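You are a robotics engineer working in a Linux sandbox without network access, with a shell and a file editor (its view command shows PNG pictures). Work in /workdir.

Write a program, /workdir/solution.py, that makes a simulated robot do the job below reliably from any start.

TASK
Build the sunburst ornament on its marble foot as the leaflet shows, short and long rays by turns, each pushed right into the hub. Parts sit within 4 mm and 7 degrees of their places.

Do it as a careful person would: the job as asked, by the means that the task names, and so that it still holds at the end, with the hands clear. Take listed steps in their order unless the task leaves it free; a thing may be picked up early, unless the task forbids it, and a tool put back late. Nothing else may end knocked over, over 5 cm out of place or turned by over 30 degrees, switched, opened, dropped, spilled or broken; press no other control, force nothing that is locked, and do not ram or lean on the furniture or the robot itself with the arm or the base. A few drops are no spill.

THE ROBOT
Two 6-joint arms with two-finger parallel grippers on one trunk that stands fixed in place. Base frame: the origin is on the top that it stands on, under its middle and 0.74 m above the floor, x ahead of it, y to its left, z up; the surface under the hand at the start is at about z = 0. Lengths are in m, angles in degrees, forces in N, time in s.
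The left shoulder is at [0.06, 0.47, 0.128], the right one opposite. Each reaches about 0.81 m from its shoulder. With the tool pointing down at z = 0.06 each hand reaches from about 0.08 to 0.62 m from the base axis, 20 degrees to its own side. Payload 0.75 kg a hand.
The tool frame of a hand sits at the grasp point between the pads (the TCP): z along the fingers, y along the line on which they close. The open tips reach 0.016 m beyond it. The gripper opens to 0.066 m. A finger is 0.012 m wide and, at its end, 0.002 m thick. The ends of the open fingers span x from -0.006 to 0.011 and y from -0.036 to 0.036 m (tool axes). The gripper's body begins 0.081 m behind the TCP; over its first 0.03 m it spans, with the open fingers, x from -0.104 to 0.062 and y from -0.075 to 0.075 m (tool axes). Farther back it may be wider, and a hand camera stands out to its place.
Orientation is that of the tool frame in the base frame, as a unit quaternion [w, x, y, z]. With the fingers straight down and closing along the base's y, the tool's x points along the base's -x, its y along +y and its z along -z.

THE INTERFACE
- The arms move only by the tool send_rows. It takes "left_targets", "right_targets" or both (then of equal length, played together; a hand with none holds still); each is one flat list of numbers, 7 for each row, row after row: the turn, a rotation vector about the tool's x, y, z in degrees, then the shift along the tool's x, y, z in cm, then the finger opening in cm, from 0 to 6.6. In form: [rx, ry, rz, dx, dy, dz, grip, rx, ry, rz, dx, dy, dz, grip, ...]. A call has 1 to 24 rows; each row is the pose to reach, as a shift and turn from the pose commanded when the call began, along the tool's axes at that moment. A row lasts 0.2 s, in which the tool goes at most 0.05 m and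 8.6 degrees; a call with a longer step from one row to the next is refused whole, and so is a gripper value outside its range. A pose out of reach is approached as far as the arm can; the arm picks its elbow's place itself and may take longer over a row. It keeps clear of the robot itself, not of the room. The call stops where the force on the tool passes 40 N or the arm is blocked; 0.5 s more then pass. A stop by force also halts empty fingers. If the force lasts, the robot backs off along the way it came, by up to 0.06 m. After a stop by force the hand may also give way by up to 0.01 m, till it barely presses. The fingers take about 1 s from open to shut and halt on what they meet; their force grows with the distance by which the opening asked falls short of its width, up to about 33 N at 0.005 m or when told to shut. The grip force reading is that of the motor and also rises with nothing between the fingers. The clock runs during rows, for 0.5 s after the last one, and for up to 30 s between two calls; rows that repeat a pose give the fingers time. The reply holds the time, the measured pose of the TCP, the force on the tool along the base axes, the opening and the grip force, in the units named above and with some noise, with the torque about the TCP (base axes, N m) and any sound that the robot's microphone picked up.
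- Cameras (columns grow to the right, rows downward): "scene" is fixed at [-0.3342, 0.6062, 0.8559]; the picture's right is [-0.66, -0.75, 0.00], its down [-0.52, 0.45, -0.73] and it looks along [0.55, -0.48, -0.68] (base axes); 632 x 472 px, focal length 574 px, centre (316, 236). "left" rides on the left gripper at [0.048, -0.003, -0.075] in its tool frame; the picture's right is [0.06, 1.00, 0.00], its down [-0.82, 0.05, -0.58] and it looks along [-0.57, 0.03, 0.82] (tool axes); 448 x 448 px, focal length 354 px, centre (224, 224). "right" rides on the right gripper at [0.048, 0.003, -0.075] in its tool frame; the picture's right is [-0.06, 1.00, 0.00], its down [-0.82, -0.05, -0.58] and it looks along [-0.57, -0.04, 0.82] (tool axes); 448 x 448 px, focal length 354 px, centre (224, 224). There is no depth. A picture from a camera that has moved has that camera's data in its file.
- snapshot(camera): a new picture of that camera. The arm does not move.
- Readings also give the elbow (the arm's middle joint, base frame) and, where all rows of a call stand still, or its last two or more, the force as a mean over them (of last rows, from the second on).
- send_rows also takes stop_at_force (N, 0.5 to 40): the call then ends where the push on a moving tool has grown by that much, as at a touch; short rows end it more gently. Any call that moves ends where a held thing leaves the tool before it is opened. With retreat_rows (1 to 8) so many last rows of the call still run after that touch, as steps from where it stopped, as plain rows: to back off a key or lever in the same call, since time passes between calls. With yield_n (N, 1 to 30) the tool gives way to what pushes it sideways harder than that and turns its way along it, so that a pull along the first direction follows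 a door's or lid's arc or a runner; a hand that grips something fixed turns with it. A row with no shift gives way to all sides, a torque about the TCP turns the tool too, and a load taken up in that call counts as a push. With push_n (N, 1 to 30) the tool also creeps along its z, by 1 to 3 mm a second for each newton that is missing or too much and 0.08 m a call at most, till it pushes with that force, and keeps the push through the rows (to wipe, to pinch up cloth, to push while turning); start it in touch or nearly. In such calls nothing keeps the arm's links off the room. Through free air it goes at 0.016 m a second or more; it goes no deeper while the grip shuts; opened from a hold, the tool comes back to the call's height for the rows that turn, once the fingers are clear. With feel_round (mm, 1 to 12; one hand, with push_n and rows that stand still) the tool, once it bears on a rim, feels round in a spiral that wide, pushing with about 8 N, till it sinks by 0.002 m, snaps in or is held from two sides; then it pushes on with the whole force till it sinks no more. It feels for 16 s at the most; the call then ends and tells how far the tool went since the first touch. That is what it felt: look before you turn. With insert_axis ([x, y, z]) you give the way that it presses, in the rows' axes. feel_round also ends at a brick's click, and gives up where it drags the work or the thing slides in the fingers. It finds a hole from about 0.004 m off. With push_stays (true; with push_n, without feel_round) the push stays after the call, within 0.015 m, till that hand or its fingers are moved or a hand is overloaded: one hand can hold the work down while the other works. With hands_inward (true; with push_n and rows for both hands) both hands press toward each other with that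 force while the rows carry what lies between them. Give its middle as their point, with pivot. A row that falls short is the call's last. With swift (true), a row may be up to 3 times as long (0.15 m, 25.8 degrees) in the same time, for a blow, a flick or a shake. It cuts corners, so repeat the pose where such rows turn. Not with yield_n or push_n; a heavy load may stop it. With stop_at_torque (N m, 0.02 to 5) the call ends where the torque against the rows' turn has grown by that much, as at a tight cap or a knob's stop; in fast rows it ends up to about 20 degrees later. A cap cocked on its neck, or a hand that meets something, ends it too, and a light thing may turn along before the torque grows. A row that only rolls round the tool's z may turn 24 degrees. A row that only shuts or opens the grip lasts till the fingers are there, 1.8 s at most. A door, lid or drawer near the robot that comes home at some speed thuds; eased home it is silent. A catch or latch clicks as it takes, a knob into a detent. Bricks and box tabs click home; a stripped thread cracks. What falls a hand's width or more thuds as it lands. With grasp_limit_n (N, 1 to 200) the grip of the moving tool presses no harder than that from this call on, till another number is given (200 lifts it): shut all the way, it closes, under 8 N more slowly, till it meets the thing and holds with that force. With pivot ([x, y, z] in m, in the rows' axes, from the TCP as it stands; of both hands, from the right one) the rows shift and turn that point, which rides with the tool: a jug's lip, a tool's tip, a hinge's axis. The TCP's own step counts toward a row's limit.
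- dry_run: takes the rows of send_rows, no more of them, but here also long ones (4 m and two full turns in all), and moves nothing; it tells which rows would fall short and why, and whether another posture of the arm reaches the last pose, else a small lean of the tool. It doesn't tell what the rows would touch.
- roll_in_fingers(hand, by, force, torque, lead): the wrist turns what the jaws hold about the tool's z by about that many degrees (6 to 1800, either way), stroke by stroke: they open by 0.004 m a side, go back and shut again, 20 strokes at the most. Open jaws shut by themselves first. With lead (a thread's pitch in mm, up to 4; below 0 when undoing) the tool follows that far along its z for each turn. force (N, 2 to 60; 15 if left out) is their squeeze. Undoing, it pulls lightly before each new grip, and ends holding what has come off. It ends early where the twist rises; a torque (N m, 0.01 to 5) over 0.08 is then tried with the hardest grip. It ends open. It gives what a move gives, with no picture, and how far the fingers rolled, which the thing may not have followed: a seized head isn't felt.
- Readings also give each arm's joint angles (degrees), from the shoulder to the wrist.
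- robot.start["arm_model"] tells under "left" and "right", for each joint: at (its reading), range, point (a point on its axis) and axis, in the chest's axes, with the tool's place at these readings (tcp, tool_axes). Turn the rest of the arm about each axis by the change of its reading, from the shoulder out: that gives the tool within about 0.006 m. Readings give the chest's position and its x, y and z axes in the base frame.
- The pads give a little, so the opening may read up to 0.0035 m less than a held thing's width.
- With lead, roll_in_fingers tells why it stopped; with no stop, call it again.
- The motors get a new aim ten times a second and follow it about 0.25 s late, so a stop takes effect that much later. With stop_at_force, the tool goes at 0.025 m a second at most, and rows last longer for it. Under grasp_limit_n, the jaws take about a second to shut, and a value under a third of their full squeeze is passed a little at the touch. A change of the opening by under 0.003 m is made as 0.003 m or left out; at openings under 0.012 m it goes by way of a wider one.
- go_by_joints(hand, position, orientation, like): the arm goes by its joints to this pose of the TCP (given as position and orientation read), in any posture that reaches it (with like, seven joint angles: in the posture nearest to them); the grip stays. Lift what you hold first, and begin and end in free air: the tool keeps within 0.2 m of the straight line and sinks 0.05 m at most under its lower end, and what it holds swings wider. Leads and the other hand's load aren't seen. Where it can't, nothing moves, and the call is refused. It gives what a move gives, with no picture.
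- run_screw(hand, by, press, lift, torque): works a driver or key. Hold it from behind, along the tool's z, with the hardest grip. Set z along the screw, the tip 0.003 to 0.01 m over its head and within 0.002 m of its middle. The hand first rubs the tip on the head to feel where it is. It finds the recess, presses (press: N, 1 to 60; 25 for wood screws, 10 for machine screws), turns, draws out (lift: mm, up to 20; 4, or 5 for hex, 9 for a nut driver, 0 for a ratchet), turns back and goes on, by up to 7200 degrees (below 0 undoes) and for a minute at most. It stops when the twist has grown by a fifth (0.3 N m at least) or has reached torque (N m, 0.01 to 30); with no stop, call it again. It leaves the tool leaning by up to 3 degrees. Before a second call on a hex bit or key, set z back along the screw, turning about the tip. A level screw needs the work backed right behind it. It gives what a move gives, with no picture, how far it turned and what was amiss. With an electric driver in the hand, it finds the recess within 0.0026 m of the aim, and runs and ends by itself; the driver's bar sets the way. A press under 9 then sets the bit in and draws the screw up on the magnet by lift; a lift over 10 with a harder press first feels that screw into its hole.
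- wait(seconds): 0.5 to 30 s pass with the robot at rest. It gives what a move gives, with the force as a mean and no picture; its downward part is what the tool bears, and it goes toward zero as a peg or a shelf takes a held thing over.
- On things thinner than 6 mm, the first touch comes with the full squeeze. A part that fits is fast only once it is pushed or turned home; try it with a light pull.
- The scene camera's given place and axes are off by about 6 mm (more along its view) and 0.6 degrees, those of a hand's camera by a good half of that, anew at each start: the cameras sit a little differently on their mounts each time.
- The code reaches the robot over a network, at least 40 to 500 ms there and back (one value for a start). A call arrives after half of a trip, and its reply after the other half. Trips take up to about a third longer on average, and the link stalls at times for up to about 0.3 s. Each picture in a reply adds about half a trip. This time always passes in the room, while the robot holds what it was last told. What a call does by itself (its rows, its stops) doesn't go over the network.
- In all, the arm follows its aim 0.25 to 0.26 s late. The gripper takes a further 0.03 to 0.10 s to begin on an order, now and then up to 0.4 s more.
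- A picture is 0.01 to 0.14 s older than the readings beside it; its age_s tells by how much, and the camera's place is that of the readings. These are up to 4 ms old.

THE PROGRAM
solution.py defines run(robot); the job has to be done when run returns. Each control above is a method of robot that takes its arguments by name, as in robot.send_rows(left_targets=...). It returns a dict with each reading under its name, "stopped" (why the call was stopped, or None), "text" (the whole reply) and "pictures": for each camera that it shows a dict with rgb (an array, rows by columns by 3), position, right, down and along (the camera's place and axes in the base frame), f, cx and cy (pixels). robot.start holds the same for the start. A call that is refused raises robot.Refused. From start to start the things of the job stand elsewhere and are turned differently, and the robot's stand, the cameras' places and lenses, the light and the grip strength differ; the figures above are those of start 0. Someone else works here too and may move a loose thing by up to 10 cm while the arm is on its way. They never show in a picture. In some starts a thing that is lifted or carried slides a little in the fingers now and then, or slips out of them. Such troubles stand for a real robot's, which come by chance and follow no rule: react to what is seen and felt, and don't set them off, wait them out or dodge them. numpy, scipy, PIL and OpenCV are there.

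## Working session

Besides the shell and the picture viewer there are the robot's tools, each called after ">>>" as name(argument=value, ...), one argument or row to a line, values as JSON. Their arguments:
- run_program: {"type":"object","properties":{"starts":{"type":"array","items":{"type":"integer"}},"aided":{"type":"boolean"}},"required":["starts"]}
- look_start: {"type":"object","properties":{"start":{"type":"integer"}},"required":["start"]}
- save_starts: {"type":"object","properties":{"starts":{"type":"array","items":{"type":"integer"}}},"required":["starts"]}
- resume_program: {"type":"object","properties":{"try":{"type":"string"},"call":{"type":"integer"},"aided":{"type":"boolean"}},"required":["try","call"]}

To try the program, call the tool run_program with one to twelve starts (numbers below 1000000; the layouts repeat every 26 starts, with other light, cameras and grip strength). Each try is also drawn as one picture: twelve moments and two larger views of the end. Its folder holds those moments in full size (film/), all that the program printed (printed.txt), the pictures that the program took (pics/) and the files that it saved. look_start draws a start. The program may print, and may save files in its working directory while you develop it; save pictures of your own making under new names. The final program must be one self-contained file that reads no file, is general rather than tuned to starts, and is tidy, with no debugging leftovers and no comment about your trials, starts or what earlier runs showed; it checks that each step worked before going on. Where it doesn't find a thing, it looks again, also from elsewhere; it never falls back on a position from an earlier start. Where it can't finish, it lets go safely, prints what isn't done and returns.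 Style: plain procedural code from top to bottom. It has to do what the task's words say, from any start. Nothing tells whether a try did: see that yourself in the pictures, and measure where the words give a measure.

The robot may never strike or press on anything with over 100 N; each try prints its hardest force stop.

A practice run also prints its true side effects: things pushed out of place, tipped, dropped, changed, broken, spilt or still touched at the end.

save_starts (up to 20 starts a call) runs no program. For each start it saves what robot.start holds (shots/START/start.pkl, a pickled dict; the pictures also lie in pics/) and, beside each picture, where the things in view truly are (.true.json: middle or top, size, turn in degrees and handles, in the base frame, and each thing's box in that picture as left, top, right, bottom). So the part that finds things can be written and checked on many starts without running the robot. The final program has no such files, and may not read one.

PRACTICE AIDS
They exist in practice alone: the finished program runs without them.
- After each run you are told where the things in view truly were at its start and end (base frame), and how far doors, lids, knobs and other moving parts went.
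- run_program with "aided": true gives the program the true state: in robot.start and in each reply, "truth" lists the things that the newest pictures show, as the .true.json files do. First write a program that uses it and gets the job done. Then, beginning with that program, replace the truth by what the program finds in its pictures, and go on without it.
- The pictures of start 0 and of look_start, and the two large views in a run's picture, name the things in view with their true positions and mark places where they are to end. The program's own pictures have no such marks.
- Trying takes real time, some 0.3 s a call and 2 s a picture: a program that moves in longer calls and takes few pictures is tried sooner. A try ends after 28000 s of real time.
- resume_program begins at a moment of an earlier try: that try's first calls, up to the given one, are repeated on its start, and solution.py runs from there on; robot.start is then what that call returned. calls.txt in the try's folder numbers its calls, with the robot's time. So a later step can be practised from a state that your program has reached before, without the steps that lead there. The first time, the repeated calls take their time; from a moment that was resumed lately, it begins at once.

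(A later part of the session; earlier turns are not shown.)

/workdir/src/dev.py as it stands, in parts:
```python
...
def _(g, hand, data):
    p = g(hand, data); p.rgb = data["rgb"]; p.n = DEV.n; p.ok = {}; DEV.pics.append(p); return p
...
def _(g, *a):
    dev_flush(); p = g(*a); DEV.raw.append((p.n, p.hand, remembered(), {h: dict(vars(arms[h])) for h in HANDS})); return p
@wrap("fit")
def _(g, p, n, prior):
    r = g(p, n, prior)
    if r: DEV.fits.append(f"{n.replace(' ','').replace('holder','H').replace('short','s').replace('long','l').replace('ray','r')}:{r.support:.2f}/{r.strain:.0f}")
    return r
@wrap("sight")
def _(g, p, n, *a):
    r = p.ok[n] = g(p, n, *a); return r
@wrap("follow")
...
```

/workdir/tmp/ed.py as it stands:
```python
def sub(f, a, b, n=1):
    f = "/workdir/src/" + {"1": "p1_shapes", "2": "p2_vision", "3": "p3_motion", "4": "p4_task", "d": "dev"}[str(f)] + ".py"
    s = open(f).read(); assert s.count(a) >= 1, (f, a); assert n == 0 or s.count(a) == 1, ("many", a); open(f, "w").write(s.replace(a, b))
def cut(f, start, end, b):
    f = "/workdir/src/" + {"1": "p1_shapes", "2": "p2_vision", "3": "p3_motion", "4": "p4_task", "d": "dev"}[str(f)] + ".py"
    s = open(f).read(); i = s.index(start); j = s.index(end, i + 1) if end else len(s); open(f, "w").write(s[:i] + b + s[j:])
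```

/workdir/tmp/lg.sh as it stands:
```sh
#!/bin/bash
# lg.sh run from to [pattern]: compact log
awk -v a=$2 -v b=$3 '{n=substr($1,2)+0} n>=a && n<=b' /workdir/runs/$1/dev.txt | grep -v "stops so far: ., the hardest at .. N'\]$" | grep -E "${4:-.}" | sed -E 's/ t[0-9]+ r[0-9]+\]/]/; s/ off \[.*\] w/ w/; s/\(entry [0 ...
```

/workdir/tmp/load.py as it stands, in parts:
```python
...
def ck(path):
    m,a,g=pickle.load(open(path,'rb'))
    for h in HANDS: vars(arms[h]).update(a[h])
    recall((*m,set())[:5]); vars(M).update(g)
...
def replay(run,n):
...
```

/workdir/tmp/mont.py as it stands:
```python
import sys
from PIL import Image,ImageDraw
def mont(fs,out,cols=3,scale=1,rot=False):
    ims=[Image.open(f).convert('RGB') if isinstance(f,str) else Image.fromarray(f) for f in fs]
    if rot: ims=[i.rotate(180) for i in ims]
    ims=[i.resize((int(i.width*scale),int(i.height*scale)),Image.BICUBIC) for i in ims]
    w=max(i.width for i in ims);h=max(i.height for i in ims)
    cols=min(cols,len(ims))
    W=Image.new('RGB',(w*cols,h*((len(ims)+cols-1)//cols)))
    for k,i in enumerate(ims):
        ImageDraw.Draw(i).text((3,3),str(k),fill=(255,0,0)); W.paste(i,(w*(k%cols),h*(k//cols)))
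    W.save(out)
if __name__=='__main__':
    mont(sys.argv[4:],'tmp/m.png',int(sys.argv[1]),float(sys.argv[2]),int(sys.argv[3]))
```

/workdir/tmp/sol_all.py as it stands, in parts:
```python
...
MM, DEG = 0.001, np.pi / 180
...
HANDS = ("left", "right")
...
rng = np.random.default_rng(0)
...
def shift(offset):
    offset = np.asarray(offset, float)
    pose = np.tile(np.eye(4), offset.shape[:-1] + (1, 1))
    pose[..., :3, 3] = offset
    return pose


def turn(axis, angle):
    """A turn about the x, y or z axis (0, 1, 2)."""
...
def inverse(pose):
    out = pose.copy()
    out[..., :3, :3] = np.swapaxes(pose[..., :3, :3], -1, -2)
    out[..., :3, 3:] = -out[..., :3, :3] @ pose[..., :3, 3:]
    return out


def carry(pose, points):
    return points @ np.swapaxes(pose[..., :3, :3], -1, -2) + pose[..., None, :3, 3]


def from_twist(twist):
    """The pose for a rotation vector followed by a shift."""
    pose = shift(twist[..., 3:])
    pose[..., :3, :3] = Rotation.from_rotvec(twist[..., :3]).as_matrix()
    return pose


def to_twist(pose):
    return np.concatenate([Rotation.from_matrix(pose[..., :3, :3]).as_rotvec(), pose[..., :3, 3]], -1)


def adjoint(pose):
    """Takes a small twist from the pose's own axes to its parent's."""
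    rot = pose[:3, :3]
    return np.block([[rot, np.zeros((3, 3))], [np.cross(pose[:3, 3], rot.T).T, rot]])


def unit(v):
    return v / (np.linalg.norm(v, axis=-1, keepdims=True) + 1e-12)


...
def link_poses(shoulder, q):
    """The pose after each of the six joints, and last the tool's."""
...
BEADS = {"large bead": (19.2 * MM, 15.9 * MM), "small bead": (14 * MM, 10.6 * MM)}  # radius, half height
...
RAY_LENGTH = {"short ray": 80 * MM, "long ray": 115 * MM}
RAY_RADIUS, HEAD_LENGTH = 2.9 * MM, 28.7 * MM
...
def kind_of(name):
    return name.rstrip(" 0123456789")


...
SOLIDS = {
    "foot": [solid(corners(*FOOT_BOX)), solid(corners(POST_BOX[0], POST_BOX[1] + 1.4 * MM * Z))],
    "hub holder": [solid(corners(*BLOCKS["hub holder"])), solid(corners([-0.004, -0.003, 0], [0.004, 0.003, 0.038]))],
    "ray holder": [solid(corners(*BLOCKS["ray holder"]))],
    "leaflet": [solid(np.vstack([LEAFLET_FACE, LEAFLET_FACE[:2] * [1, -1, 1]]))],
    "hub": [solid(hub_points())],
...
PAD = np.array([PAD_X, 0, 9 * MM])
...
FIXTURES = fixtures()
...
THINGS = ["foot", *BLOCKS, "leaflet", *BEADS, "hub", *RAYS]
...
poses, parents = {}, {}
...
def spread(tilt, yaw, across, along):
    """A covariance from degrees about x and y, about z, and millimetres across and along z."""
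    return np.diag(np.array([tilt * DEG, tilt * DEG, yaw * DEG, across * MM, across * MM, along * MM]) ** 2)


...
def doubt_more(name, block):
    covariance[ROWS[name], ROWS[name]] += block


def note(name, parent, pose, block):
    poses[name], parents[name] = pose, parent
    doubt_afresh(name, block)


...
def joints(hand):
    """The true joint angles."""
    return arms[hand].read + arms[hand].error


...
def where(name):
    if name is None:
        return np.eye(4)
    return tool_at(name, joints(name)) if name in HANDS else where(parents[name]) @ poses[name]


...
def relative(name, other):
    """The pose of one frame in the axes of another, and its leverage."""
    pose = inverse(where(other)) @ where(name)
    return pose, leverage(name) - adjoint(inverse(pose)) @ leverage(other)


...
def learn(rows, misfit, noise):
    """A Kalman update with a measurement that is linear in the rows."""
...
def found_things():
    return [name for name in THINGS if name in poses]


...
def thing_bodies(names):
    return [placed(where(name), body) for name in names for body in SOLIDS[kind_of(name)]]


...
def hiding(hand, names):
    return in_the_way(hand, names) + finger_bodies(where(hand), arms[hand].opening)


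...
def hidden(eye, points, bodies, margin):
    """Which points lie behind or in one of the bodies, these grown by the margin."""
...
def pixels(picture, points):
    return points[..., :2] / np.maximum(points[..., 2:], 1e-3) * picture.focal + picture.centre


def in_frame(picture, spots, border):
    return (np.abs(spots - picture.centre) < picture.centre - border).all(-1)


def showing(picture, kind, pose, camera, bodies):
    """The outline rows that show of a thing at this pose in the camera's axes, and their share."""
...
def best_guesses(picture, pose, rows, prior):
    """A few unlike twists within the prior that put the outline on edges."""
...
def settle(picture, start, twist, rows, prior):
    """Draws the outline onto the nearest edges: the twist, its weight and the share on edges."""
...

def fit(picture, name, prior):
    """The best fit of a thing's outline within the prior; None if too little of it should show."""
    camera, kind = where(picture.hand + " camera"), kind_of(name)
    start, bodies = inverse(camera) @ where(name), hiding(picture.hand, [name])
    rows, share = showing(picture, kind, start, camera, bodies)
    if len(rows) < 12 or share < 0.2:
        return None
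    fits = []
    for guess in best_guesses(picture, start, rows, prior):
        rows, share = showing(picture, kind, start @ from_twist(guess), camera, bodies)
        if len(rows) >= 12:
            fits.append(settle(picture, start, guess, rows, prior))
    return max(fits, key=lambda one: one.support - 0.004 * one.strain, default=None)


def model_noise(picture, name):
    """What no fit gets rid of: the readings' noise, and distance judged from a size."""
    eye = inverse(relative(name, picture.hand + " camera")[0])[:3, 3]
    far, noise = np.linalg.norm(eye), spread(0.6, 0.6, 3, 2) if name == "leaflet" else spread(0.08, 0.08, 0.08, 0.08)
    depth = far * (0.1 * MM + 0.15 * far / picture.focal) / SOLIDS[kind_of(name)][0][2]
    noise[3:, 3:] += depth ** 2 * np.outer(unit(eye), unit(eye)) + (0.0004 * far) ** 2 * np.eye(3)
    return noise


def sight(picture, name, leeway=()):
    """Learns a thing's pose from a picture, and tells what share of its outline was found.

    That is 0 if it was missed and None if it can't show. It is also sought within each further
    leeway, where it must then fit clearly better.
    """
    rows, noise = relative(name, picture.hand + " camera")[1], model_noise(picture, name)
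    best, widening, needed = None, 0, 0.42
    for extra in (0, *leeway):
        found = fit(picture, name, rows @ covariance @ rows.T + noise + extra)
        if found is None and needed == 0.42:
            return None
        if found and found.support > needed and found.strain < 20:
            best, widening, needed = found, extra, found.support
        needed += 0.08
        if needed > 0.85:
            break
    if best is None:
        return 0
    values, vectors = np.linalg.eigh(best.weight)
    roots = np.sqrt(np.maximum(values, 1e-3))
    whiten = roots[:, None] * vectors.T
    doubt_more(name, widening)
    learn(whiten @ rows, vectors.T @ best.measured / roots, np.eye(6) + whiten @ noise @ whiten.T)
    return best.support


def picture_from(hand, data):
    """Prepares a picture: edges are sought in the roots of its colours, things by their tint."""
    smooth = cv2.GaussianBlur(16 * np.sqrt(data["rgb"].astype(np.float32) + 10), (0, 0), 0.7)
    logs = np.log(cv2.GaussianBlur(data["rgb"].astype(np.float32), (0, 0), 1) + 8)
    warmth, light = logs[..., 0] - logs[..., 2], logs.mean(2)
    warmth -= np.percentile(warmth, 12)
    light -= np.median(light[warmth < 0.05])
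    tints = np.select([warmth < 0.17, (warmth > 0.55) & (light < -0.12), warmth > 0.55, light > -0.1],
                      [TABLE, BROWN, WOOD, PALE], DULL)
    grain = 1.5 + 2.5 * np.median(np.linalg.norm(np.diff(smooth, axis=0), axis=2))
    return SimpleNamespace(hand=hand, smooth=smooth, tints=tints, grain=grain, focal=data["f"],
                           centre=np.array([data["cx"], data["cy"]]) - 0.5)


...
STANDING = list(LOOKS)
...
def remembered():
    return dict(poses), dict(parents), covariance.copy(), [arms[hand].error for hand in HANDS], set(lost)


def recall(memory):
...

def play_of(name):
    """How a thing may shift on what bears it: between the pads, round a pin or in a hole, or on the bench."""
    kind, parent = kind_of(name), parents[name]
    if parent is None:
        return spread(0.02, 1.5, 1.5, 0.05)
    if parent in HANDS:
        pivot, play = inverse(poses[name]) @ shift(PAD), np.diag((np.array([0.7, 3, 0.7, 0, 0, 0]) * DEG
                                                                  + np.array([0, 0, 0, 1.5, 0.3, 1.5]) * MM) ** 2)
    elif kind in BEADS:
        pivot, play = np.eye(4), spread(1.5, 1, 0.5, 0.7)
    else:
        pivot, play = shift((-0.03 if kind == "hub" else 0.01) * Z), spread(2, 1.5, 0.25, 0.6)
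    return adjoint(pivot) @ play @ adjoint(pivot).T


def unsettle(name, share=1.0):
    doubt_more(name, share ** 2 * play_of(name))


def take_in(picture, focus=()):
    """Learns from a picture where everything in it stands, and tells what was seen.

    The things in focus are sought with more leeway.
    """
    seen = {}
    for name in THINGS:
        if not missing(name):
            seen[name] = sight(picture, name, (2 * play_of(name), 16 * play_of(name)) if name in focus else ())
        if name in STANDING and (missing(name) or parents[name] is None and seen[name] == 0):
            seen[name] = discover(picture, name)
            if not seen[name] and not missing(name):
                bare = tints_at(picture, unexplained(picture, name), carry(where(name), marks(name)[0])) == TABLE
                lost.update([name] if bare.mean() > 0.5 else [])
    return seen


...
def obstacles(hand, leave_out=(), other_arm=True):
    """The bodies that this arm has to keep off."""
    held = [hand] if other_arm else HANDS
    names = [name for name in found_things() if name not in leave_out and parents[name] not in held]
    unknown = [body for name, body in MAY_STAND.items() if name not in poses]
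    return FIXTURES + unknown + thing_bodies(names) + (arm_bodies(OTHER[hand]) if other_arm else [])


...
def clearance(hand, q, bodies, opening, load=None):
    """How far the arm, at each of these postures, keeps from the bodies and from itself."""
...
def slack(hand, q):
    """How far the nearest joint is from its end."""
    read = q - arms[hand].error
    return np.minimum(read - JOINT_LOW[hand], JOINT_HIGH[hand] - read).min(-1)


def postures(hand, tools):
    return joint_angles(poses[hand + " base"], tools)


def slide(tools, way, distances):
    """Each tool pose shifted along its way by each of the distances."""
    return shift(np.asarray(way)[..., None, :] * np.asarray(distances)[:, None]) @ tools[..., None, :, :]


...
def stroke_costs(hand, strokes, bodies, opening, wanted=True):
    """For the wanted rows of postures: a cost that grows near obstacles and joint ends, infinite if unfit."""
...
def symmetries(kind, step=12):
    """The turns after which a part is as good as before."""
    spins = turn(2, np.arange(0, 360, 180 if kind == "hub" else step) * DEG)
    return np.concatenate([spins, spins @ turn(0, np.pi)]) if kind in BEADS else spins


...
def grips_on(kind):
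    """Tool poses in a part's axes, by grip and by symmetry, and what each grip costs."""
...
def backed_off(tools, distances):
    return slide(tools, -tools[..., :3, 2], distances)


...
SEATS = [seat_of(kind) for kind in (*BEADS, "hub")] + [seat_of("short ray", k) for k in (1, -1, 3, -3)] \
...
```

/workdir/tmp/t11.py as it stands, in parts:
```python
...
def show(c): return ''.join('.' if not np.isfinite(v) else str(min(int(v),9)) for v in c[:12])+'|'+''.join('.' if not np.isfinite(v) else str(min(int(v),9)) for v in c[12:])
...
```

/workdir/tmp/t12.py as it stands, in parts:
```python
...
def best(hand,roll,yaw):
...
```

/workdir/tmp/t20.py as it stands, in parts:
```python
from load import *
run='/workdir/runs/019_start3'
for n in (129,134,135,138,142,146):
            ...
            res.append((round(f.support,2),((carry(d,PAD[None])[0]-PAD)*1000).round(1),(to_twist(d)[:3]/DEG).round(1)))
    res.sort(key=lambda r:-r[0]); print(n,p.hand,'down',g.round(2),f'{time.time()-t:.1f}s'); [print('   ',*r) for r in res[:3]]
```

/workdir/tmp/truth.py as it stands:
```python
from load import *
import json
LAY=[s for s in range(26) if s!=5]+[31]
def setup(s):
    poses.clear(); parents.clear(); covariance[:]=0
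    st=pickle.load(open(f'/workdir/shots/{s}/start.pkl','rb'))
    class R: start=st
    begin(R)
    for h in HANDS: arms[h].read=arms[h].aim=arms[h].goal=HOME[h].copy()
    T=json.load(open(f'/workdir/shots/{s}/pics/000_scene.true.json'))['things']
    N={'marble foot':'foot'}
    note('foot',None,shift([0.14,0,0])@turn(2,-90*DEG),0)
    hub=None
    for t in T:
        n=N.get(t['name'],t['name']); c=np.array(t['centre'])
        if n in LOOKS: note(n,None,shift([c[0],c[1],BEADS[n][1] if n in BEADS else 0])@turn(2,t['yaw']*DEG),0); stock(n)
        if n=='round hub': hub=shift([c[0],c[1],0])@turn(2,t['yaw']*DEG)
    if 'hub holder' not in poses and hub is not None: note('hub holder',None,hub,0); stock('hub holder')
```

View /workdir/tmp/m.png

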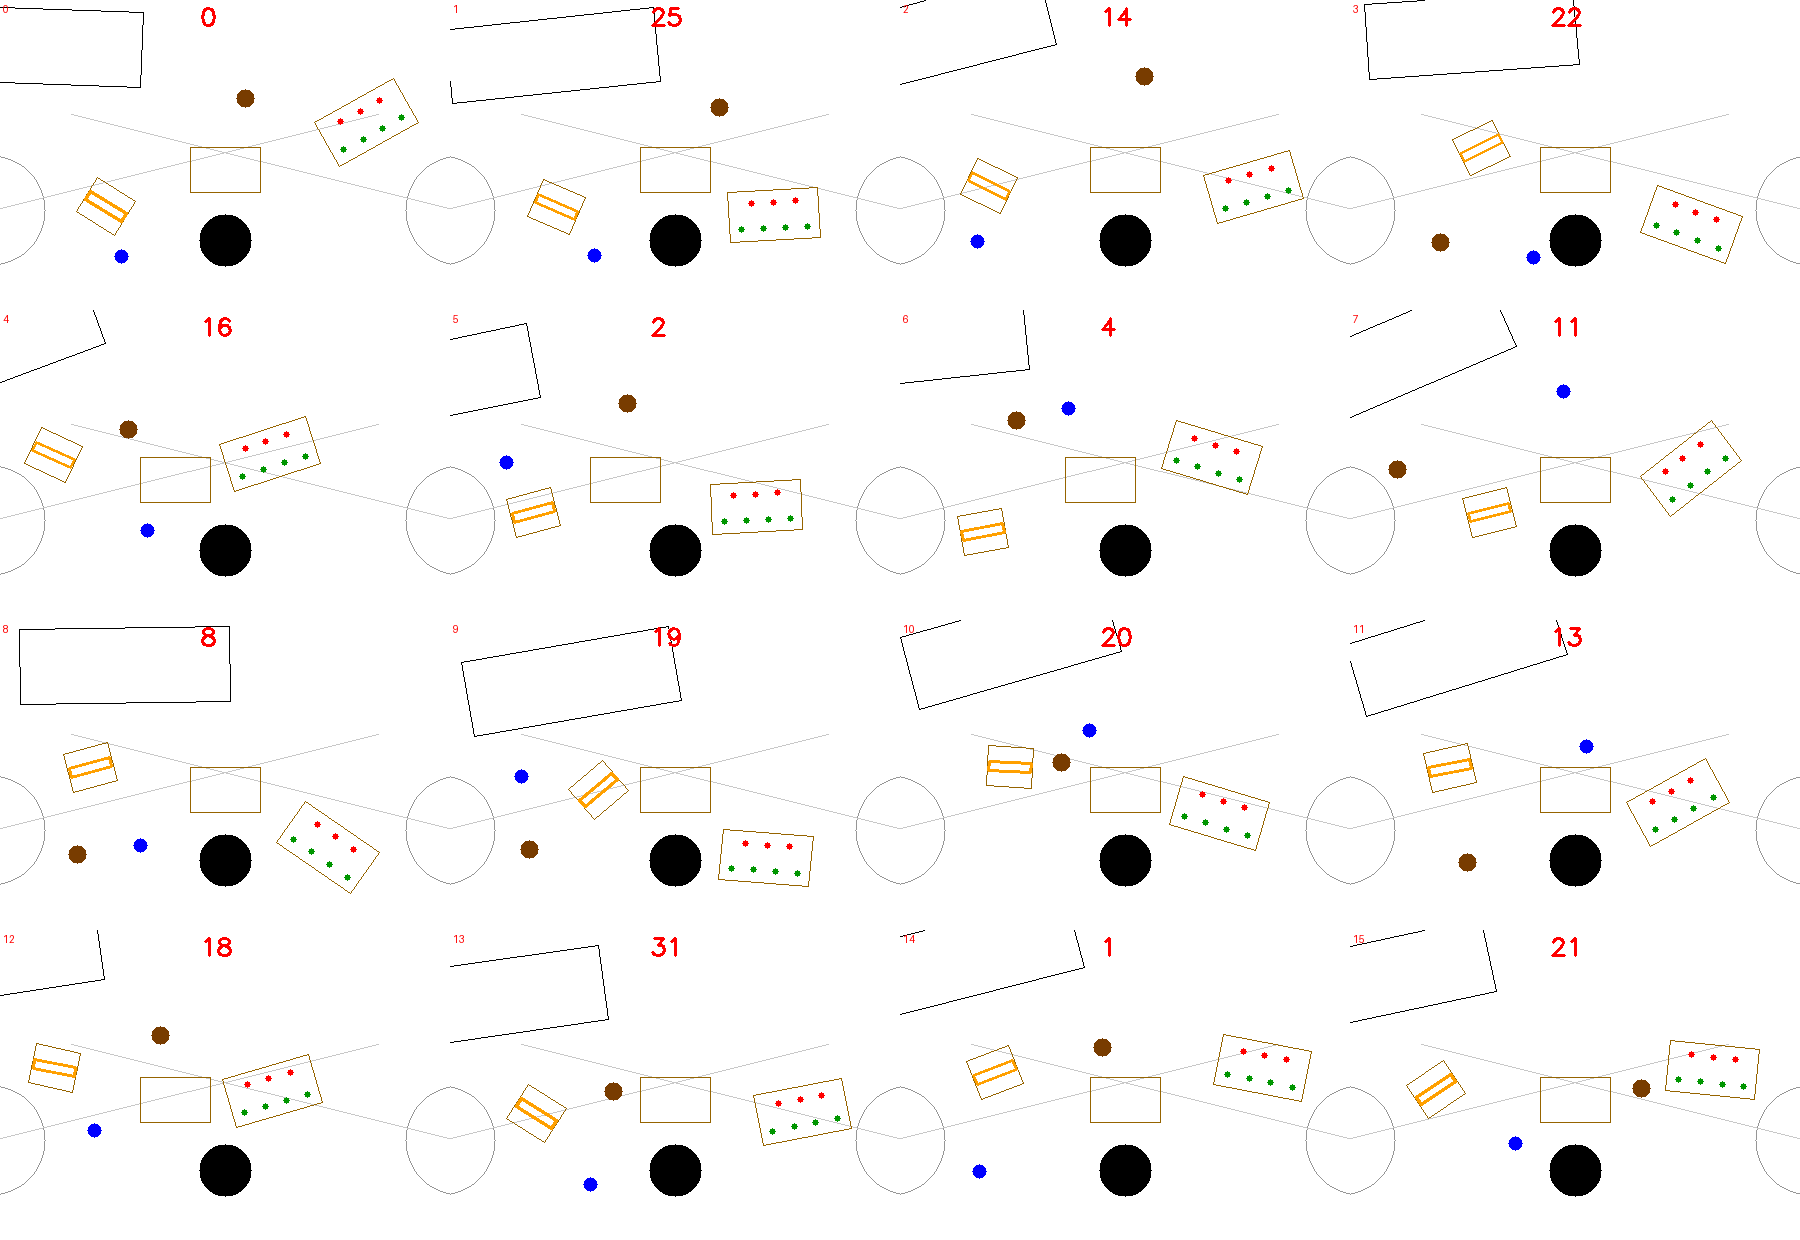

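```bash
cd /workdir/tmp && cat > t24.py <<'E'
from truth import *
setup(16)
note('large bead','foot',SEATS[0].pose,0)
print(where('foot')[:3,3],where('small bead')[:3,3],where('hub')[:3,3])
for h in HANDS:
    tools,costs=grips_on('small bead'); tools=tools.reshape(-1,4,4); there=where('small bead')@tools
    st=postures(h,np.concatenate([backed_off(there,[0.04,0.018,0]),slide(there,0.015*Z,[1])],1))
    ok=slack(h,st).min(1)>0; print(h,ok.sum(),len(ok))
    if not ok.any(): continue
    idx=np.flatnonzero(ok)
    g=np.array([clearance(h,st[k],obstacles(h,[],False),0.046) for k in idx]); b=np.argsort(-g.min(1))[:6]
    for k in b: print((st[idx[k],2]/DEG).round(),there[idx[k],:3,2].round(2),there[idx[k],:3,1].round(2),(g[k]*1000).round(1), [round(clearance(h,st[idx[k]],[bd],0.046).min()*1000) for bd in obstacles(h,[],False)][:14])
print([n for n in found_things()])
E
python3 t24.py; cd ..; W=200 tmp/lg.sh 019_start16 60 100 "TROUBLE|FITTED|small"| head; grep "small bead on" runs/019_start16/dev.txt
```

```text
[0.14 0.1  0.  ] [0.039 0.155 0.011] [0.19  0.343 0.062]
left 691 5580
[-76.  14. 122. -32.  61. -48.] [-0.5   0.07 -0.87] [0.14 0.99 0.  ] [5.9 0.8 1.5 2. ] [4, 32, 40, 40, 40, 40, 40, 6, 1, 40, 40, 40, 40, 11]
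[ -72.    5.  158. -125.   43.  162.] [-0.35 -0.73 -0.59] [ 0.9  -0.44  0.  ] [8.6 2.9 0.7 1.8] [5, 40, 40, 40, 19, 40, 40, 1, 40, 39, 40, 40, 40, 40]
[ -75.    1.  156. -117.   33.  151.] [-0.33 -0.67 -0.67] [ 0.9  -0.44  0.  ] [8.5 3.8 0.2 1.5] [5, 40, 40, 40, 37, 40, 40, 0, 40, 40, 40, 40, 40, 40]
[ -73.   10.  162. -139.   55.  160.] [-0.31 -0.82 -0.49] [ 0.95 -0.24 -0.21] [0.8 3.8 0.1 3.6] [0, 40, 40, 40, 1, 40, 40, 2, 40, 31, 40, 40, 40, 40]
[ -74.    5.  160. -132.   43.  151.] [-0.31 -0.76 -0.57] [ 0.95 -0.24 -0.21] [9.1 4.4 0.1 4.2] [0, 40, 40, 40, 11, 40, 40, 2, 40, 36, 40, 40, 40, 40]
[ -76.    1.  157. -122.   34.  139.] [-0.31 -0.69 -0.65] [ 0.95 -0.24 -0.21] [ 8.9  4.2 -0.2  2.4] [0, 40, 40, 40, 22, 40, 40, 2, 40, 40, 40, 40, 40, 40]
right 87 5580
[76. 63. 42. 56. 76. 81.] [-0.76  0.28 -0.59] [0.34 0.94 0.  ] [-17.9 -28.8 -29.  -23.8] [-20, 31, 40, 40, 40, 40, 40, -29, -29, 40, 40, 40, 40, -23]
[  75.   64.   43.   62.   77. -102.] [-0.81  0.3  -0.5 ] [-0.34 -0.94  0.  ] [-17.9 -30.1 -26.5 -25.1] [0, 40, 40, 40, 40, 40, 40, -26, -30, 40, 40, 40, 40, -27]
[  76.   53.   81.  105.   59. -147.] [-0.67  0.71 -0.2 ] [-0.68 -0.7  -0.21] [-32.8 -32.3 -33.  -25.9] [-32, 0, 40, 40, 40, 40, 40, -33, -16, 40, 40, -16, 40, -25]
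[  75.   55.   75.   98.   62. -118.] [-0.73  0.65 -0.2 ] [-0.68 -0.7   0.21] [-33.3 -31.8 -33.  -31.9] [-32, 7, 32, 40, 40, 40, 40, -33, -23, 40, 40, -15, 40, -31]
[ 75.  60.  52.  65.  71. -91.] [-0.79  0.37 -0.49] [-0.52 -0.83  0.21] [-18.7 -33.1 -33.6 -33.6] [0, 31, 40, 40, 40, 40, 40, -26, -34, 40, 40, 39, 40, -30]
[  76.   52.   72.   82.   57. -103.] [-0.72  0.57 -0.4 ] [-0.68 -0.7   0.21] [-28.3 -29.6 -33.7 -29.3] [-11, 11, 32, 40, 40, 40, 40, -33, -29, 40, 40, 16, 40, -34]
['foot', 'hub holder', 'ray holder', 'leaflet', 'large bead', 'small bead', 'hub', 'short ray 0', 'short ray 1', 'short ray 2', 'short ray 3', 'long ray 0', 'long ray 1', 'long ray 2']
[63] pic 63 right foot:0.84/2 
[63] FITTED large bead foot [0.19 0.82 0.81] True hub [-0.19 -0.23 62.19] rot [-0.04 0.51 0.08]
[63] TROUBLE Failed('no small bead is in reach') lost set()
[63] TROUBLE Failed('no small bead is in reach') lost set()
[63] TROUBLE Failed('no small bead is in reach') lost set()
[63] TROUBLE Failed('no small bead is in reach') lost set()
[66] small bead on None [ 37.01 148.88 10.69] rot [ 0. 0.01 171.08]
[28 t55 r86]    small bead on None [ 36.26 150.86  10.58] rot [   0.     -0.   -160.79]
[66 t130 r192]    small bead on None [ 37.01 148.88  10.69] rot [  0.     0.01 171.08]
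```

```bash
cd /workdir/tmp && cat > t25.py <<'E'
from load import *
run='/workdir/runs/019_start1'
L=pickle.load(open(run+'/log.pkl','rb'))
for l in L:
    if 113<=l[0]<=131: print(l[0],l[1],(l[3]/DEG).round(1),l[4],l[5])
for n in (124,127):
    ck(f'{run}/ck{n:04d}.pkl'); h='right'; q=joints(h); fr=link_poses(poses[h+' base'],q)
    print(n,(q/DEG).round(1),'tcp',fr[6][:3,3],'wrist',fr[4][:3,3],'elbow',fr[2][:3,3],'x',fr[6][:3,0],'y',fr[6][:3,1],'z',fr[6][:3,2])
    names=['fix%d'%k for k in range(len(FIXTURES))]; bs=[[b] for b in FIXTURES]
    for t in found_things():
        if t!='hub': names.append(t); bs.append(thing_bodies([t]))
    print({nm:round(clearance(h,q[None],b,0.018,'hub')[0]*1000) for nm,b in zip(names,bs) if clearance(h,q[None],b,0.018,'hub')[0]<0.039})
E
python3 t25.py; ls ../runs/019_start1/film | head -20
```

```text
113 right [  67.2   50.8   60.6   86.2   37.4 -103. ] [-7.7, -15.0, 3.3] [-0.01, -0.03, -0.38]
115 right [ 69.5  59.4  46.2  79.4  36.6 -93.5] [-6.0, -17.7, 4.1] [0.01, 0.16, 0.21]
116 right [ 69.6  59.3  46.3  79.9  35.9 -93.9] [-6.4, -18.5, 4.1] [0.01, 0.13, 0.14]
117 right [ 69.7  59.7  45.3  79.6  36.  -93.3] [-7.1, -18.4, 4.6] [0.03, 0.09, 0.02]
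120 right [ 69.8  57.3  44.8  74.5  36.9 -86.9] [2.3, 7.1, -10.6] [0.13, 0.0, -0.34]
129 right [  74.8   -2.7  130.   142.4   19.1 -150.4] [4.5, 11.9, -7.4] [0.11, -0.04, 0.21]
131 left [-48.4  39.2  84.3 -74.9 105.3 -28.1] [-7.8, 8.6, 3.2] [0.05, 0.02, -0.33]
124 [ 70.1  55.6  49.2  76.   37.9 -87.4] tcp [0.191 0.245 0.094] wrist [0.254 0.069 0.165] elbow [ 0.155 -0.203  0.245] x [ 0.1   -0.342 -0.934] y [-0.944 -0.329  0.019] z [-0.314  0.88  -0.356]
{'fix0': 37, 'hub holder': -4}
127 [ 70.8  51.   60.3  82.8  35.9 -95.1] tcp [0.178 0.226 0.08 ] wrist [0.24  0.052 0.155] elbow [ 0.148 -0.211  0.267] x [ 0.084 -0.366 -0.927] y [-0.947 -0.319  0.04 ] z [-0.31   0.874 -0.374]
{'fix0': 23, 'hub holder': -2}
00_0s.png
01_26s.png
02_66s.png
03_91s.png
04_134s.png
05_170s.png
06_235s.png
07_293s.png
08_410s.png
09_509s.png
10_672s.png
11_730s.png
```

```bash
cd /workdir/tmp && cat > t26.py <<'E'
from truth import *
for s in (2,4,11,14,31,0,25,19):
    setup(s); note('large bead','foot',SEATS[0].pose,0); note('small bead','foot',SEATS[1].pose,0)
    out=[]
    for skew in (0,6,-6,12,-12,18,-18,24,-24,30,-30,36,-36):
        rows=[(x,z,lean) for x,z in ((0,12),(0,22),(0,30),(-14,26),(14,26),(-25,15),(25,15)) for lean in range(-75,76,5)]
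        x,z,lean=np.array(rows,float).T
        t=(shift(np.outer(x,X)*MM+np.outer(z,Z)*MM)@turn(2,skew*DEG)@turn(1,lean*DEG+np.pi)@shift(-PAD))
        t=(symmetries('hub')@t[:,None]).reshape(-1,4,4); there=where('hub')@t; best=None
        for h in HANDS:
            st=postures(h,backed_off(there,[0.04,0.018,0]))
            c=stroke_costs(h,st,obstacles(h,[],False),0.036+abs(skew)*0.001)
            if np.isfinite(c).any() and (best is None or c.min()<best[0]): k=c.argmin(); best=(c.min(),h[0],rows[k//2],np.isfinite(c).sum())
        if best: out.append(f"{skew}:{best[0]:.1f}{best[1]}{best[2]}n{best[3]}")
    print(s,*out[:6])
E
python3 t26.py
```

```text
2 12:4.4l(-25, 15, -40)n14 18:1.8l(-25, 15, -40)n55 24:0.8l(14, 26, 45)n89 -24:3.7l(25, 15, -25)n1 30:0.4l(25, 15, 50)n100 -30:3.0l(14, 26, -20)n7
4 24:5.6l(0, 30, 65)n2 30:1.9l(0, 30, 65)n35 36:0.7l(14, 26, 60)n65
11 18:5.2r(-14, 26, -65)n2 24:2.8l(0, 30, 55)n18 -24:0.9l(-14, 26, -55)n37 30:1.1l(14, 26, 55)n51 -30:0.4l(-25, 15, -50)n71 36:0.6l(14, 26, 55)n66
14 0:1.2l(14, 26, 10)n104 6:0.8l(14, 26, 10)n103 -6:0.8l(14, 26, 10)n107 12:0.6l(-25, 15, -10)n68 -12:0.6l(-25, 15, -10)n157 18:0.5l(-25, 15, -10)n52
31 0:1.1l(-14, 26, -10)n105 6:0.8l(-14, 26, -10)n104 -6:0.8l(-14, 26, -10)n170 12:0.6l(-14, 26, -10)n105 -12:0.5l(14, 26, 10)n206 18:0.5l(-25, 15, -10)n81
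0 0:1.2l(-25, 15, -25)n108 6:0.9l(-25, 15, -25)n81 -6:0.8l(-25, 15, -25)n136 12:1.0l(-25, 15, -25)n28 -12:0.6l(25, 15, 25)n160 18:1.4l(-25, 15, -25)n5
25 0:1.4l(25, 15, -50)n52 6:1.7l(-25, 15, -25)n16 -6:0.9l(-25, 15, -25)n94 12:3.8l(-25, 15, -25)n1 -12:0.6l(-25, 15, -25)n119 -18:0.4l(-25, 15, -25)n128
19 0:1.2r(14, 26, 60)n127 6:0.8l(25, 15, 40)n133 -6:1.0l(25, 15, 40)n121 12:0.6l(25, 15, 40)n142 -12:0.9r(25, 15, 45)n81 18:0.4l(25, 15, 30)n144
```

```bash
cd /workdir/tmp && cat > slides.py <<'E'
from load import *
for run in sys.argv[1:]:
    raw=pickle.load(open(run+'/raw.pkl','rb')); last={}; out=[]
    for n,h,m,a in raw:
        P,par=m[0],m[1]
        for name in THINGS:
            if par.get(name) in HANDS:
                pad=carry(inverse(P[name]),PAD[None])[0]*1000; ax=P[name][:3,2]
                pos=carry(P[name],(last[name][2] if name in last else pad/1000)[None])[0]*1000
                if name in last and last[name][0]==par[name]:
                    d=pos-PAD*1000; ang=np.degrees(np.arccos(min(1,abs(ax@last[name][1]))))
                    if np.linalg.norm(d)>3 or ang>4: out.append(f"[{n} {name} d{d.round()} {ang:.0f}deg w{a[par[name]]['opening']*1000:.1f}]")
                last[name]=(par[name],ax,pad/1000)
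            else: last.pop(name,None)
    print(run.split('/')[-1],*out[:9])
E
python3 slides.py ../runs/019_* ../runs/018_*
```

```text
019_start1 [303 short ray 2 d[ 0. -0. -4.] 1deg w4.4] [339 long ray 2 d[ 2.  0. -1.] 5deg w11.4] [340 long ray 2 d[-3.  0. -3.] 5deg w11.4] [343 long ray 2 d[6. 0. 0.] 4deg w11.4] [344 long ray 2 d[-4.  0.  3.] 4deg w11.4] [347 long ray 2 d[ 3. -0. -0.] 5deg w11.4] [348 long ray 2 d[-4.  0. -3.] 5deg w11.4]
019_start12 [67 large bead d[-1.  2. -2.] 0deg w36.7] [121 small bead d[-2. -2. -2.] 1deg w25.6] [157 hub d[3. 0. 1.] 1deg w17.6] [322 long ray 2 d[-1. -0.  4.] 2deg w11.5]
019_start15 [62 large bead d[ 2. -3. -3.] 0deg w36.6] [230 short ray 1 d[-1.  1. -1.] 7deg w11.3] [233 short ray 1 d[ 0. -1.  0.] 6deg w11.3] [337 short ray 3 d[ 1. -0. -3.] 1deg w4.5]
019_start16
019_start17
019_start21 [42 large bead d[ 0. -1. -3.] 8deg w35.7] [47 large bead d[ 2. -0. -3.] 6deg w35.7] [54 large bead d[-1.  0.  0.] 4deg w36.4] [158 hub d[-2.  0.  2.] 4deg w17.7]
019_start23 [61 large bead d[3. 3. 1.] 0deg w36.5] [70 large bead d[ 0.  0. -1.] 5deg w36.5] [71 large bead d[-0.  0.  1.] 4deg w36.5] [220 short ray 1 d[ 2.  2. -2.] 1deg w11.5] [308 short ray 2 d[ 0. -2. -4.] 5deg w4.3] [315 short ray 2 d[-2.  0. -4.] 7deg w4.3] [316 short ray 2 d[ 2. -0.  3.] 6deg w4.3] [317 short ray 2 d[-1.  0. -3.] 6deg w4.3] [318 short ray 2 d[ 2. -0.  3.] 7deg w4.3]
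019_start24 [183 short ray 2 d[ 1. -4. -1.] 3deg w11.5] [247 short ray 0 d[ 1.  1. -4.] 1deg w11.5] [263 short ray 0 d[-5. -1.  4.] 7deg w11.5] [264 short ray 0 d[-2.  3.  1.] 15deg w11.5] [272 short ray 0 d[ 5. -2. -3.] 7deg w11.5] [273 short ray 0 d[ 1. -0. -2.] 10deg w11.5] [302 long ray 2 d[ 4.  1. -2.] 3deg w11.5] [343 long ray 0 d[-1.  1.  2.] 4deg w11.5] [344 long ray 0 d[ 0.  0. -1.] 4deg w11.5]
019_start3 [94 small bead d[0. 0. 1.] 4deg w26.6] [97 small bead d[-0.  0. -1.] 4deg w26.6]
019_start6 [51 large bead d[-8.  1.  7.] 8deg w35.3] [179 short ray 0 d[ 2.  1. -3.] 4deg w11.5] [180 short ray 0 d[-1.  0.  3.] 5deg w11.5] [210 short ray 3 d[ 2. -0. 10.] 1deg w11.5] [257 short ray 2 d[ 0. -1. -1.] 4deg w4.8]
019_start7 [192 short ray 2 d[-1. -0.  3.] 1deg w11.6] [264 short ray 0 d[-0.  0. -4.] 2deg w11.6] [277 short ray 0 d[-4. -1. -0.] 1deg w4.8]
019_start9 [97 small bead d[ 0.  0. -1.] 4deg w25.5] [274 short ray 0 d[ 1.  1. -2.] 5deg w11.3] [283 short ray 0 d[-0. -0.  1.] 5deg w11.3] [286 short ray 0 d[-0.  0.  1.] 5deg w11.3] [323 long ray 2 d[ 4. -0. -2.] 0deg w11.3] [324 long ray 2 d[-3. -0.  2.] 1deg w11.3] [327 long ray 2 d[ 3.  0. -2.] 1deg w11.3] [328 long ray 2 d[-3.  0.  2.] 1deg w11.3] [331 long ray 2 d[ 3.  0. -2.] 1deg w11.3]
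018_start1
018_start10 [210 short ray 3 d[-4. -1.  8.] 2deg w11.8] [211 short ray 3 d[ 4.  1. -8.] 2deg w11.8] [214 short ray 3 d[-3. -1.  7.] 2deg w11.8] [215 short ray 3 d[ 3.  0. -7.] 2deg w11.8] [283 short ray 2 d[ 3.  1. -9.] 6deg w11.5] [284 short ray 2 d[-3.  0.  7.] 3deg w11.5] [354 long ray 0 d[ 3. -0. -3.] 1deg w11.5] [359 long ray 0 d[-5.  0. -4.] 2deg w11.5] [362 long ray 0 d[ 5. -0.  4.] 0deg w11.5]
```

```bash
cd /workdir/tmp && cp -r ../src ../src_019 && cat > e1.py <<'E'
from ed import *
cut(2,'def model_noise(picture, name):','def picture_from(hand, data):','''def model_noise(picture, name):
    """What no fit gets rid of: the readings' noise, and distance judged from a size."""
    pose, kind = relative(name, picture.hand + " camera")[0], kind_of(name)
    eye = inverse(pose)[:3, 3]
    far, noise = np.linalg.norm(eye), spread(0.6, 0.6, 3, 2) if name == "leaflet" else spread(0.08, 0.08, 0.08, 0.08)
    noise[3:, 3:] += (0.0004 * far) ** 2 * np.eye(3)
    if kind not in RAY_LENGTH:
        depth = eye * (0.1 * MM + 0.15 * far / picture.focal) / SOLIDS[kind][0][2]
        return noise + np.outer([*0 * Z, *depth], [*0 * Z, *depth])
    # Of a thin ray the picture tells only the plane that it lies in, and the line of sight to one end.
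    tip_shows = in_frame(picture, pixels(picture, pose[:3, 3]), 8) and not hidden(
        where(picture.hand + " camera")[:3, 3], where(name)[None, :3, 3], hiding(picture.hand, [name]), 0)[0]
    end = Z * (0 if tip_shows else RAY_LENGTH[kind] - HEAD_LENGTH / 2)
    tilt = 5 * DEG * unit(np.cross(eye, Z))
    unseen = np.array([[*0 * Z, *0.04 * (eye - end)], [*tilt, *np.cross(end, tilt)]])
    return noise + unseen.T @ unseen


def sight(picture, name, leeway=()):
    """Learns a thing's pose from a picture, and tells what share of its outline was found.

    That is 0 if it was missed and None if it can't show. It is also sought within each further
    leeway, where it must then fit clearly better.
    """
    rows, noise = relative(name, picture.hand + " camera")[1], model_noise(picture, name)
    best, widening, needed = None, 0, 0.42 if name in STANDING else 0.36
    for count, extra in enumerate((0, *leeway)):
        found = fit(picture, name, rows @ covariance @ rows.T + noise + extra)
        if found is None and count == 0:
            return None
        if found and found.support > needed + 0.01 * count and found.strain < 20:
            best, widening, needed = found, extra, found.support + 0.07
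        if needed > 0.85:
            break
    if best is None:
        return 0
    values, vectors = np.linalg.eigh(best.weight)
    roots = np.sqrt(np.maximum(values, 1e-3))
    whiten = roots[:, None] * vectors.T
    doubt_more(name, widening)
    learn(whiten @ rows, vectors.T @ best.measured / roots, np.eye(6) + whiten @ noise @ whiten.T)
    return best.support


''')
cut(2,'def play_of(name):','def unsettle(','''def play_of(name, slide=1.5):
    """How a thing may shift on what bears it: between the pads, round a pin or in a hole, or on the bench."""
    kind, parent = kind_of(name), parents[name]
    if parent is None:
        return spread(0.02, 1.5, slide, 0.05)
    if parent in HANDS:
        pivot = inverse(poses[name]) @ shift(PAD)
        play = np.diag(np.array([0.7 * DEG, 3 * DEG, 0.7 * DEG, slide * MM, 0.3 * MM, slide * MM]) ** 2)
    elif kind in BEADS:
        pivot, play = np.eye(4), spread(1.5, 1, 0.5, slide / 2)
    else:
        pivot, play = shift((-0.03 if kind == "hub" else 0.01) * Z), spread(2, 1.5, 0.25, slide / 2)
    return adjoint(pivot) @ play @ adjoint(pivot).T


''')
sub(2,'''            seen[name] = sight(picture, name, (2 * play_of(name), 16 * play_of(name)) if name in focus else ())''',
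'''            leeway = (2 * play_of(name), play_of(name, 9), 16 * play_of(name)) if name in focus else ()
            seen[name] = sight(picture, name, leeway)''')
E
python3 e1.py; cat > t27.py <<'E'
from load import *
run='/workdir/runs/019_start3'
for n in (129,134,135,138,139,142,146,156,160,165):
    p=replay(run,n); T0=poses['hub'].copy(); mem=remembered(); out=[]
    for rep in range(3):
        recall(mem); t=time.time()
        r=sight(p,'hub',(2*play_of('hub'),play_of('hub',9),16*play_of('hub')))
        d=poses['hub']@inverse(T0); out.append(f"{r and round(r,2)} {((carry(d,PAD[None])[0]-PAD)*1000).round()} {to_twist(d)[1]/DEG:.0f}")
    print(n,p.hand,*out,f'{time.time()-t:.1f}s',sep=' | ')
E
python3 t27.py
```

```text
129 | left | 0 [ 0. -0. -0.] 0 | 0 [ 0. -0. -0.] 0 | 0 [ 0. -0. -0.] 0 | 0.6s
134 | right | 0.49 [-13.  -0.   5.] 1 | 0 [ 0. -0. -0.] 0 | 0.46 [-12.   0.   5.] -4 | 0.5s
135 | left | 0 [ 0. -0. -0.] 0 | 0 [ 0. -0. -0.] 0 | 0 [ 0. -0. -0.] 0 | 0.5s
138 | right | 0.5 [-12.  -2.   6.] 1 | 0.45 [-12.  -1.   7.] 1 | 0.48 [-12.  -1.   7.] 1 | 0.6s
139 | left | 0.44 [-11.  -1.   6.] 0 | 0 [ 0. -0. -0.] 0 | 0 [ 0. -0. -0.] 0 | 0.7s
142 | right | 0.44 [-12.  -0.   6.] -0 | 0.43 [-12.  -0.   6.] -0 | 0.44 [-12.  -0.   6.] -0 | 0.5s
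146 | right | 0.46 [-11.   1.   6.] 0 | 0.48 [-11.   1.   6.] 0 | 0.48 [-11.   1.   6.] 0 | 0.5s
156 | right | 0.46 [-13.  -0.   5.] 1 | 0.53 [-12.  -1.   5.] 0 | 0.44 [-12.  -1.   5.] -1 | 0.6s
160 | right | 0 [ 0. -0. -0.] 0 | 0 [ 0. -0. -0.] 0 | 0 [ 0. -0. -0.] 0 | 0.5s
165 | right | 0.41 [-12.  -1.   5.] 0 | 0 [ 0. -0. -0.] 0 | 0.39 [-14.  -1.   3.] 16 | 0.8s
```

```bash
cd /workdir/tmp && cat > e2.py <<'E'
from ed import *
cut(2,'def fit(picture, name, prior):','def model_noise(','''def fit(picture, name, prior, restarts=0):
    """The best fit of a thing's outline within the prior; None if too little of it should show."""
    camera, kind = where(picture.hand + " camera"), kind_of(name)
    start, bodies = inverse(camera) @ where(name), hiding(picture.hand, [name])
    rows, share = showing(picture, kind, start, camera, bodies)
    if len(rows) < 12 or share < 0.2:
        return None
    guesses, fits = best_guesses(picture, start, rows, prior), []
    for centre in rng.multivariate_normal(np.zeros(6), prior, restarts, check_valid="ignore"):
        guesses.append(centre + best_guesses(picture, start @ from_twist(centre), rows, prior / 5)[0])
    for guess in guesses:
        rows, share = showing(picture, kind, start @ from_twist(guess), camera, bodies)
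        if len(rows) >= 12:
            fits.append(settle(picture, start, guess, rows, prior))
    return max(fits, key=lambda one: one.support - 0.004 * one.strain, default=None)


''')
sub(2,"noise + extra)\n","noise + extra, 14 * (count > 1 and best is None))\n")
sub('d','''def _(g, p, n, prior):
    r = g(p, n, prior)''','''def _(g, p, n, *a):
    r = g(p, n, *a)''')
E
python3 e2.py; python3 t27.py
```

```text
129 | left | 0 [ 0. -0. -0.] 0 | 0.48 [-12.  -1.   6.] 0 | 0.51 [-12.  -1.   6.] 0 | 2.1s
134 | right | 0.52 [-13.   0.   4.] 0 | 0.54 [-11.  -2.   6.] 0 | 0.53 [-11.  -2.   6.] -0 | 2.0s
135 | left | 0.48 [-11.  -1.   6.] 0 | 0.49 [-11.  -1.   6.] 0 | 0.48 [-11.  -1.   6.] 0 | 3.1s
138 | right | 0.5 [-12.  -2.   7.] 1 | 0.48 [-12.  -1.   7.] 1 | 0.48 [-12.  -1.   7.] 1 | 2.0s
139 | left | 0 [ 0. -0. -0.] 0 | 0.45 [-11.  -1.   6.] 0 | 0 [ 0. -0. -0.] 0 | 3.7s
142 | right | 0.46 [-11.  -0.   6.] -0 | 0.47 [-12.   1.   7.] 0 | 0.51 [-12.  -0.   5.] 1 | 1.4s
146 | right | 0.47 [-11.   1.   6.] 0 | 0.5 [-12.   1.   6.] 0 | 0.49 [-11.   1.   6.] 0 | 1.5s
156 | right | 0.6 [-12.  -1.   5.] 1 | 0.59 [-12.  -1.   6.] 1 | 0.6 [-12.  -1.   5.] 1 | 1.7s
160 | right | 0.5 [-11.   0.   6.] -0 | 0.46 [-12.   1.   6.] 0 | 0.51 [-11.   0.   6.] -0 | 1.5s
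165 | right | 0.45 [-12.  -1.   6.] 1 | 0.44 [-12.  -1.   6.] 0 | 0.44 [-12.  -1.   6.] 1 | 2.0s
```

```bash
cd /workdir && grep -n "INSERT hub" runs/019_start21/dev.txt | head -3; awk '{n=substr($1,2)+0} n>=118 && n<=160' runs/019_start21/dev.txt | grep -E "mouth|seen|go insert|TROUBLE|PASS" | sed -E 's/ t[0-9]+ r[0-9]+\]/]/; s/\(entry [0-9]+\) //' | tr -s ' ' | cut -c1-170 | head -44
```

```text
155:[151 t275 r405] INSERT hub left
225:[209 t383 r574] INSERT hub right
228:[209 t383 r575] INSERT hub right
[121] mouth [-2.41 -0.49 60.54] tilt 0.2 +-1.08 F [-3.5, 10.0, 1.0] off [-0.16 0.19 -0.29 -0.29 -0.37 -0.02] w 26.2
[121] go insert left [-65. 8. 115. -72. 40. 100.] cost 1.9 best 1.9 of 17
[126] seen [-0.11 -0.39 61.04] tilt 2.1 +-0.29
[127] mouth [-0.58 -0.23 43.85] tilt 0.1 +-0.29 F [1.8, -1.5, 5.7] off [-0.04 0.05 -0.22 0.34 -0.01 -0.49] w 26.2
[129] seen [-0.75 -0.36 43.66] tilt 0.3 +-0.22
[130] mouth [ 0.04 0.07 35.87] tilt 0.3 +-0.21 F [2.3, -2.0, 5.4] off [-0.18 -0.1 -0.01 0.49 -0.38 -0.66] w 26.2
[131] seen [ 0.09 0.06 35.84] tilt 0.4 +-0.19
[132] mouth [-0.21 -0.42 26.93] tilt 0.1 +-0.19 F [1.9, -1.5, 4.3] off [-0.11 -0.03 0.15 -0.25 -0.46 0.08] w 26.2
[133] mouth [-0.27 -0.46 17.43] tilt 0.1 +-0.19 F [1.9, -1.6, 4.6] off [-0.06 0.02 0.07 -0.19 -0.32 0.06] w 26.2
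[134] mouth [-0.22 -0.68 7.73] tilt 0.0 +-0.19 F [2.0, -1.9, 4.8] off [ 0.01 0.03 0.02 -0.15 -0.19 -0.02] w 26.2
[135] mouth [ 1.02 -0.57 1.12] tilt 0.3 +-0.19 F [1.2, 0.1, 7.9] off [ 0.05 0.26 0.15 -0.01 -0.16 0.33] w 26.2
[136] seen [ 0.54 -0.52 0.92] tilt 0.4 +-0.33
[140] seen [0.33 0.2 1.12] tilt 1.2 +-0.27
[154] mouth [-1.39 -1.2 37.59] tilt 0.4 +-0.39 F [5.2, -14.2, -6.2] off [ 0.11 -0.02 -0.33 0.04 -0.08 -0.53] w 17.7
[154] go insert left [ -75. -2. 127. -124. 16. -48.] cost 4.1 best 4.1 of 1
[158] seen [ 0.71 -1.13 34.02] tilt 1.5 +-0.25
[159] mouth [-2.06 -1.03 19.65] tilt 0.7 +-0.25 F [-0.3, -1.4, 3.2] off [ 0.36 0. -0.24 -0. 0.74 -0. ] w 17.7
[160] mouth [-1.46 0.4 20.18] tilt 0.3 +-0.25 F [-0.5, -1.3, 2.3] off [-0.02 -0.11 -0.36 0.92 -0.06 -1.18] w 17.7
```

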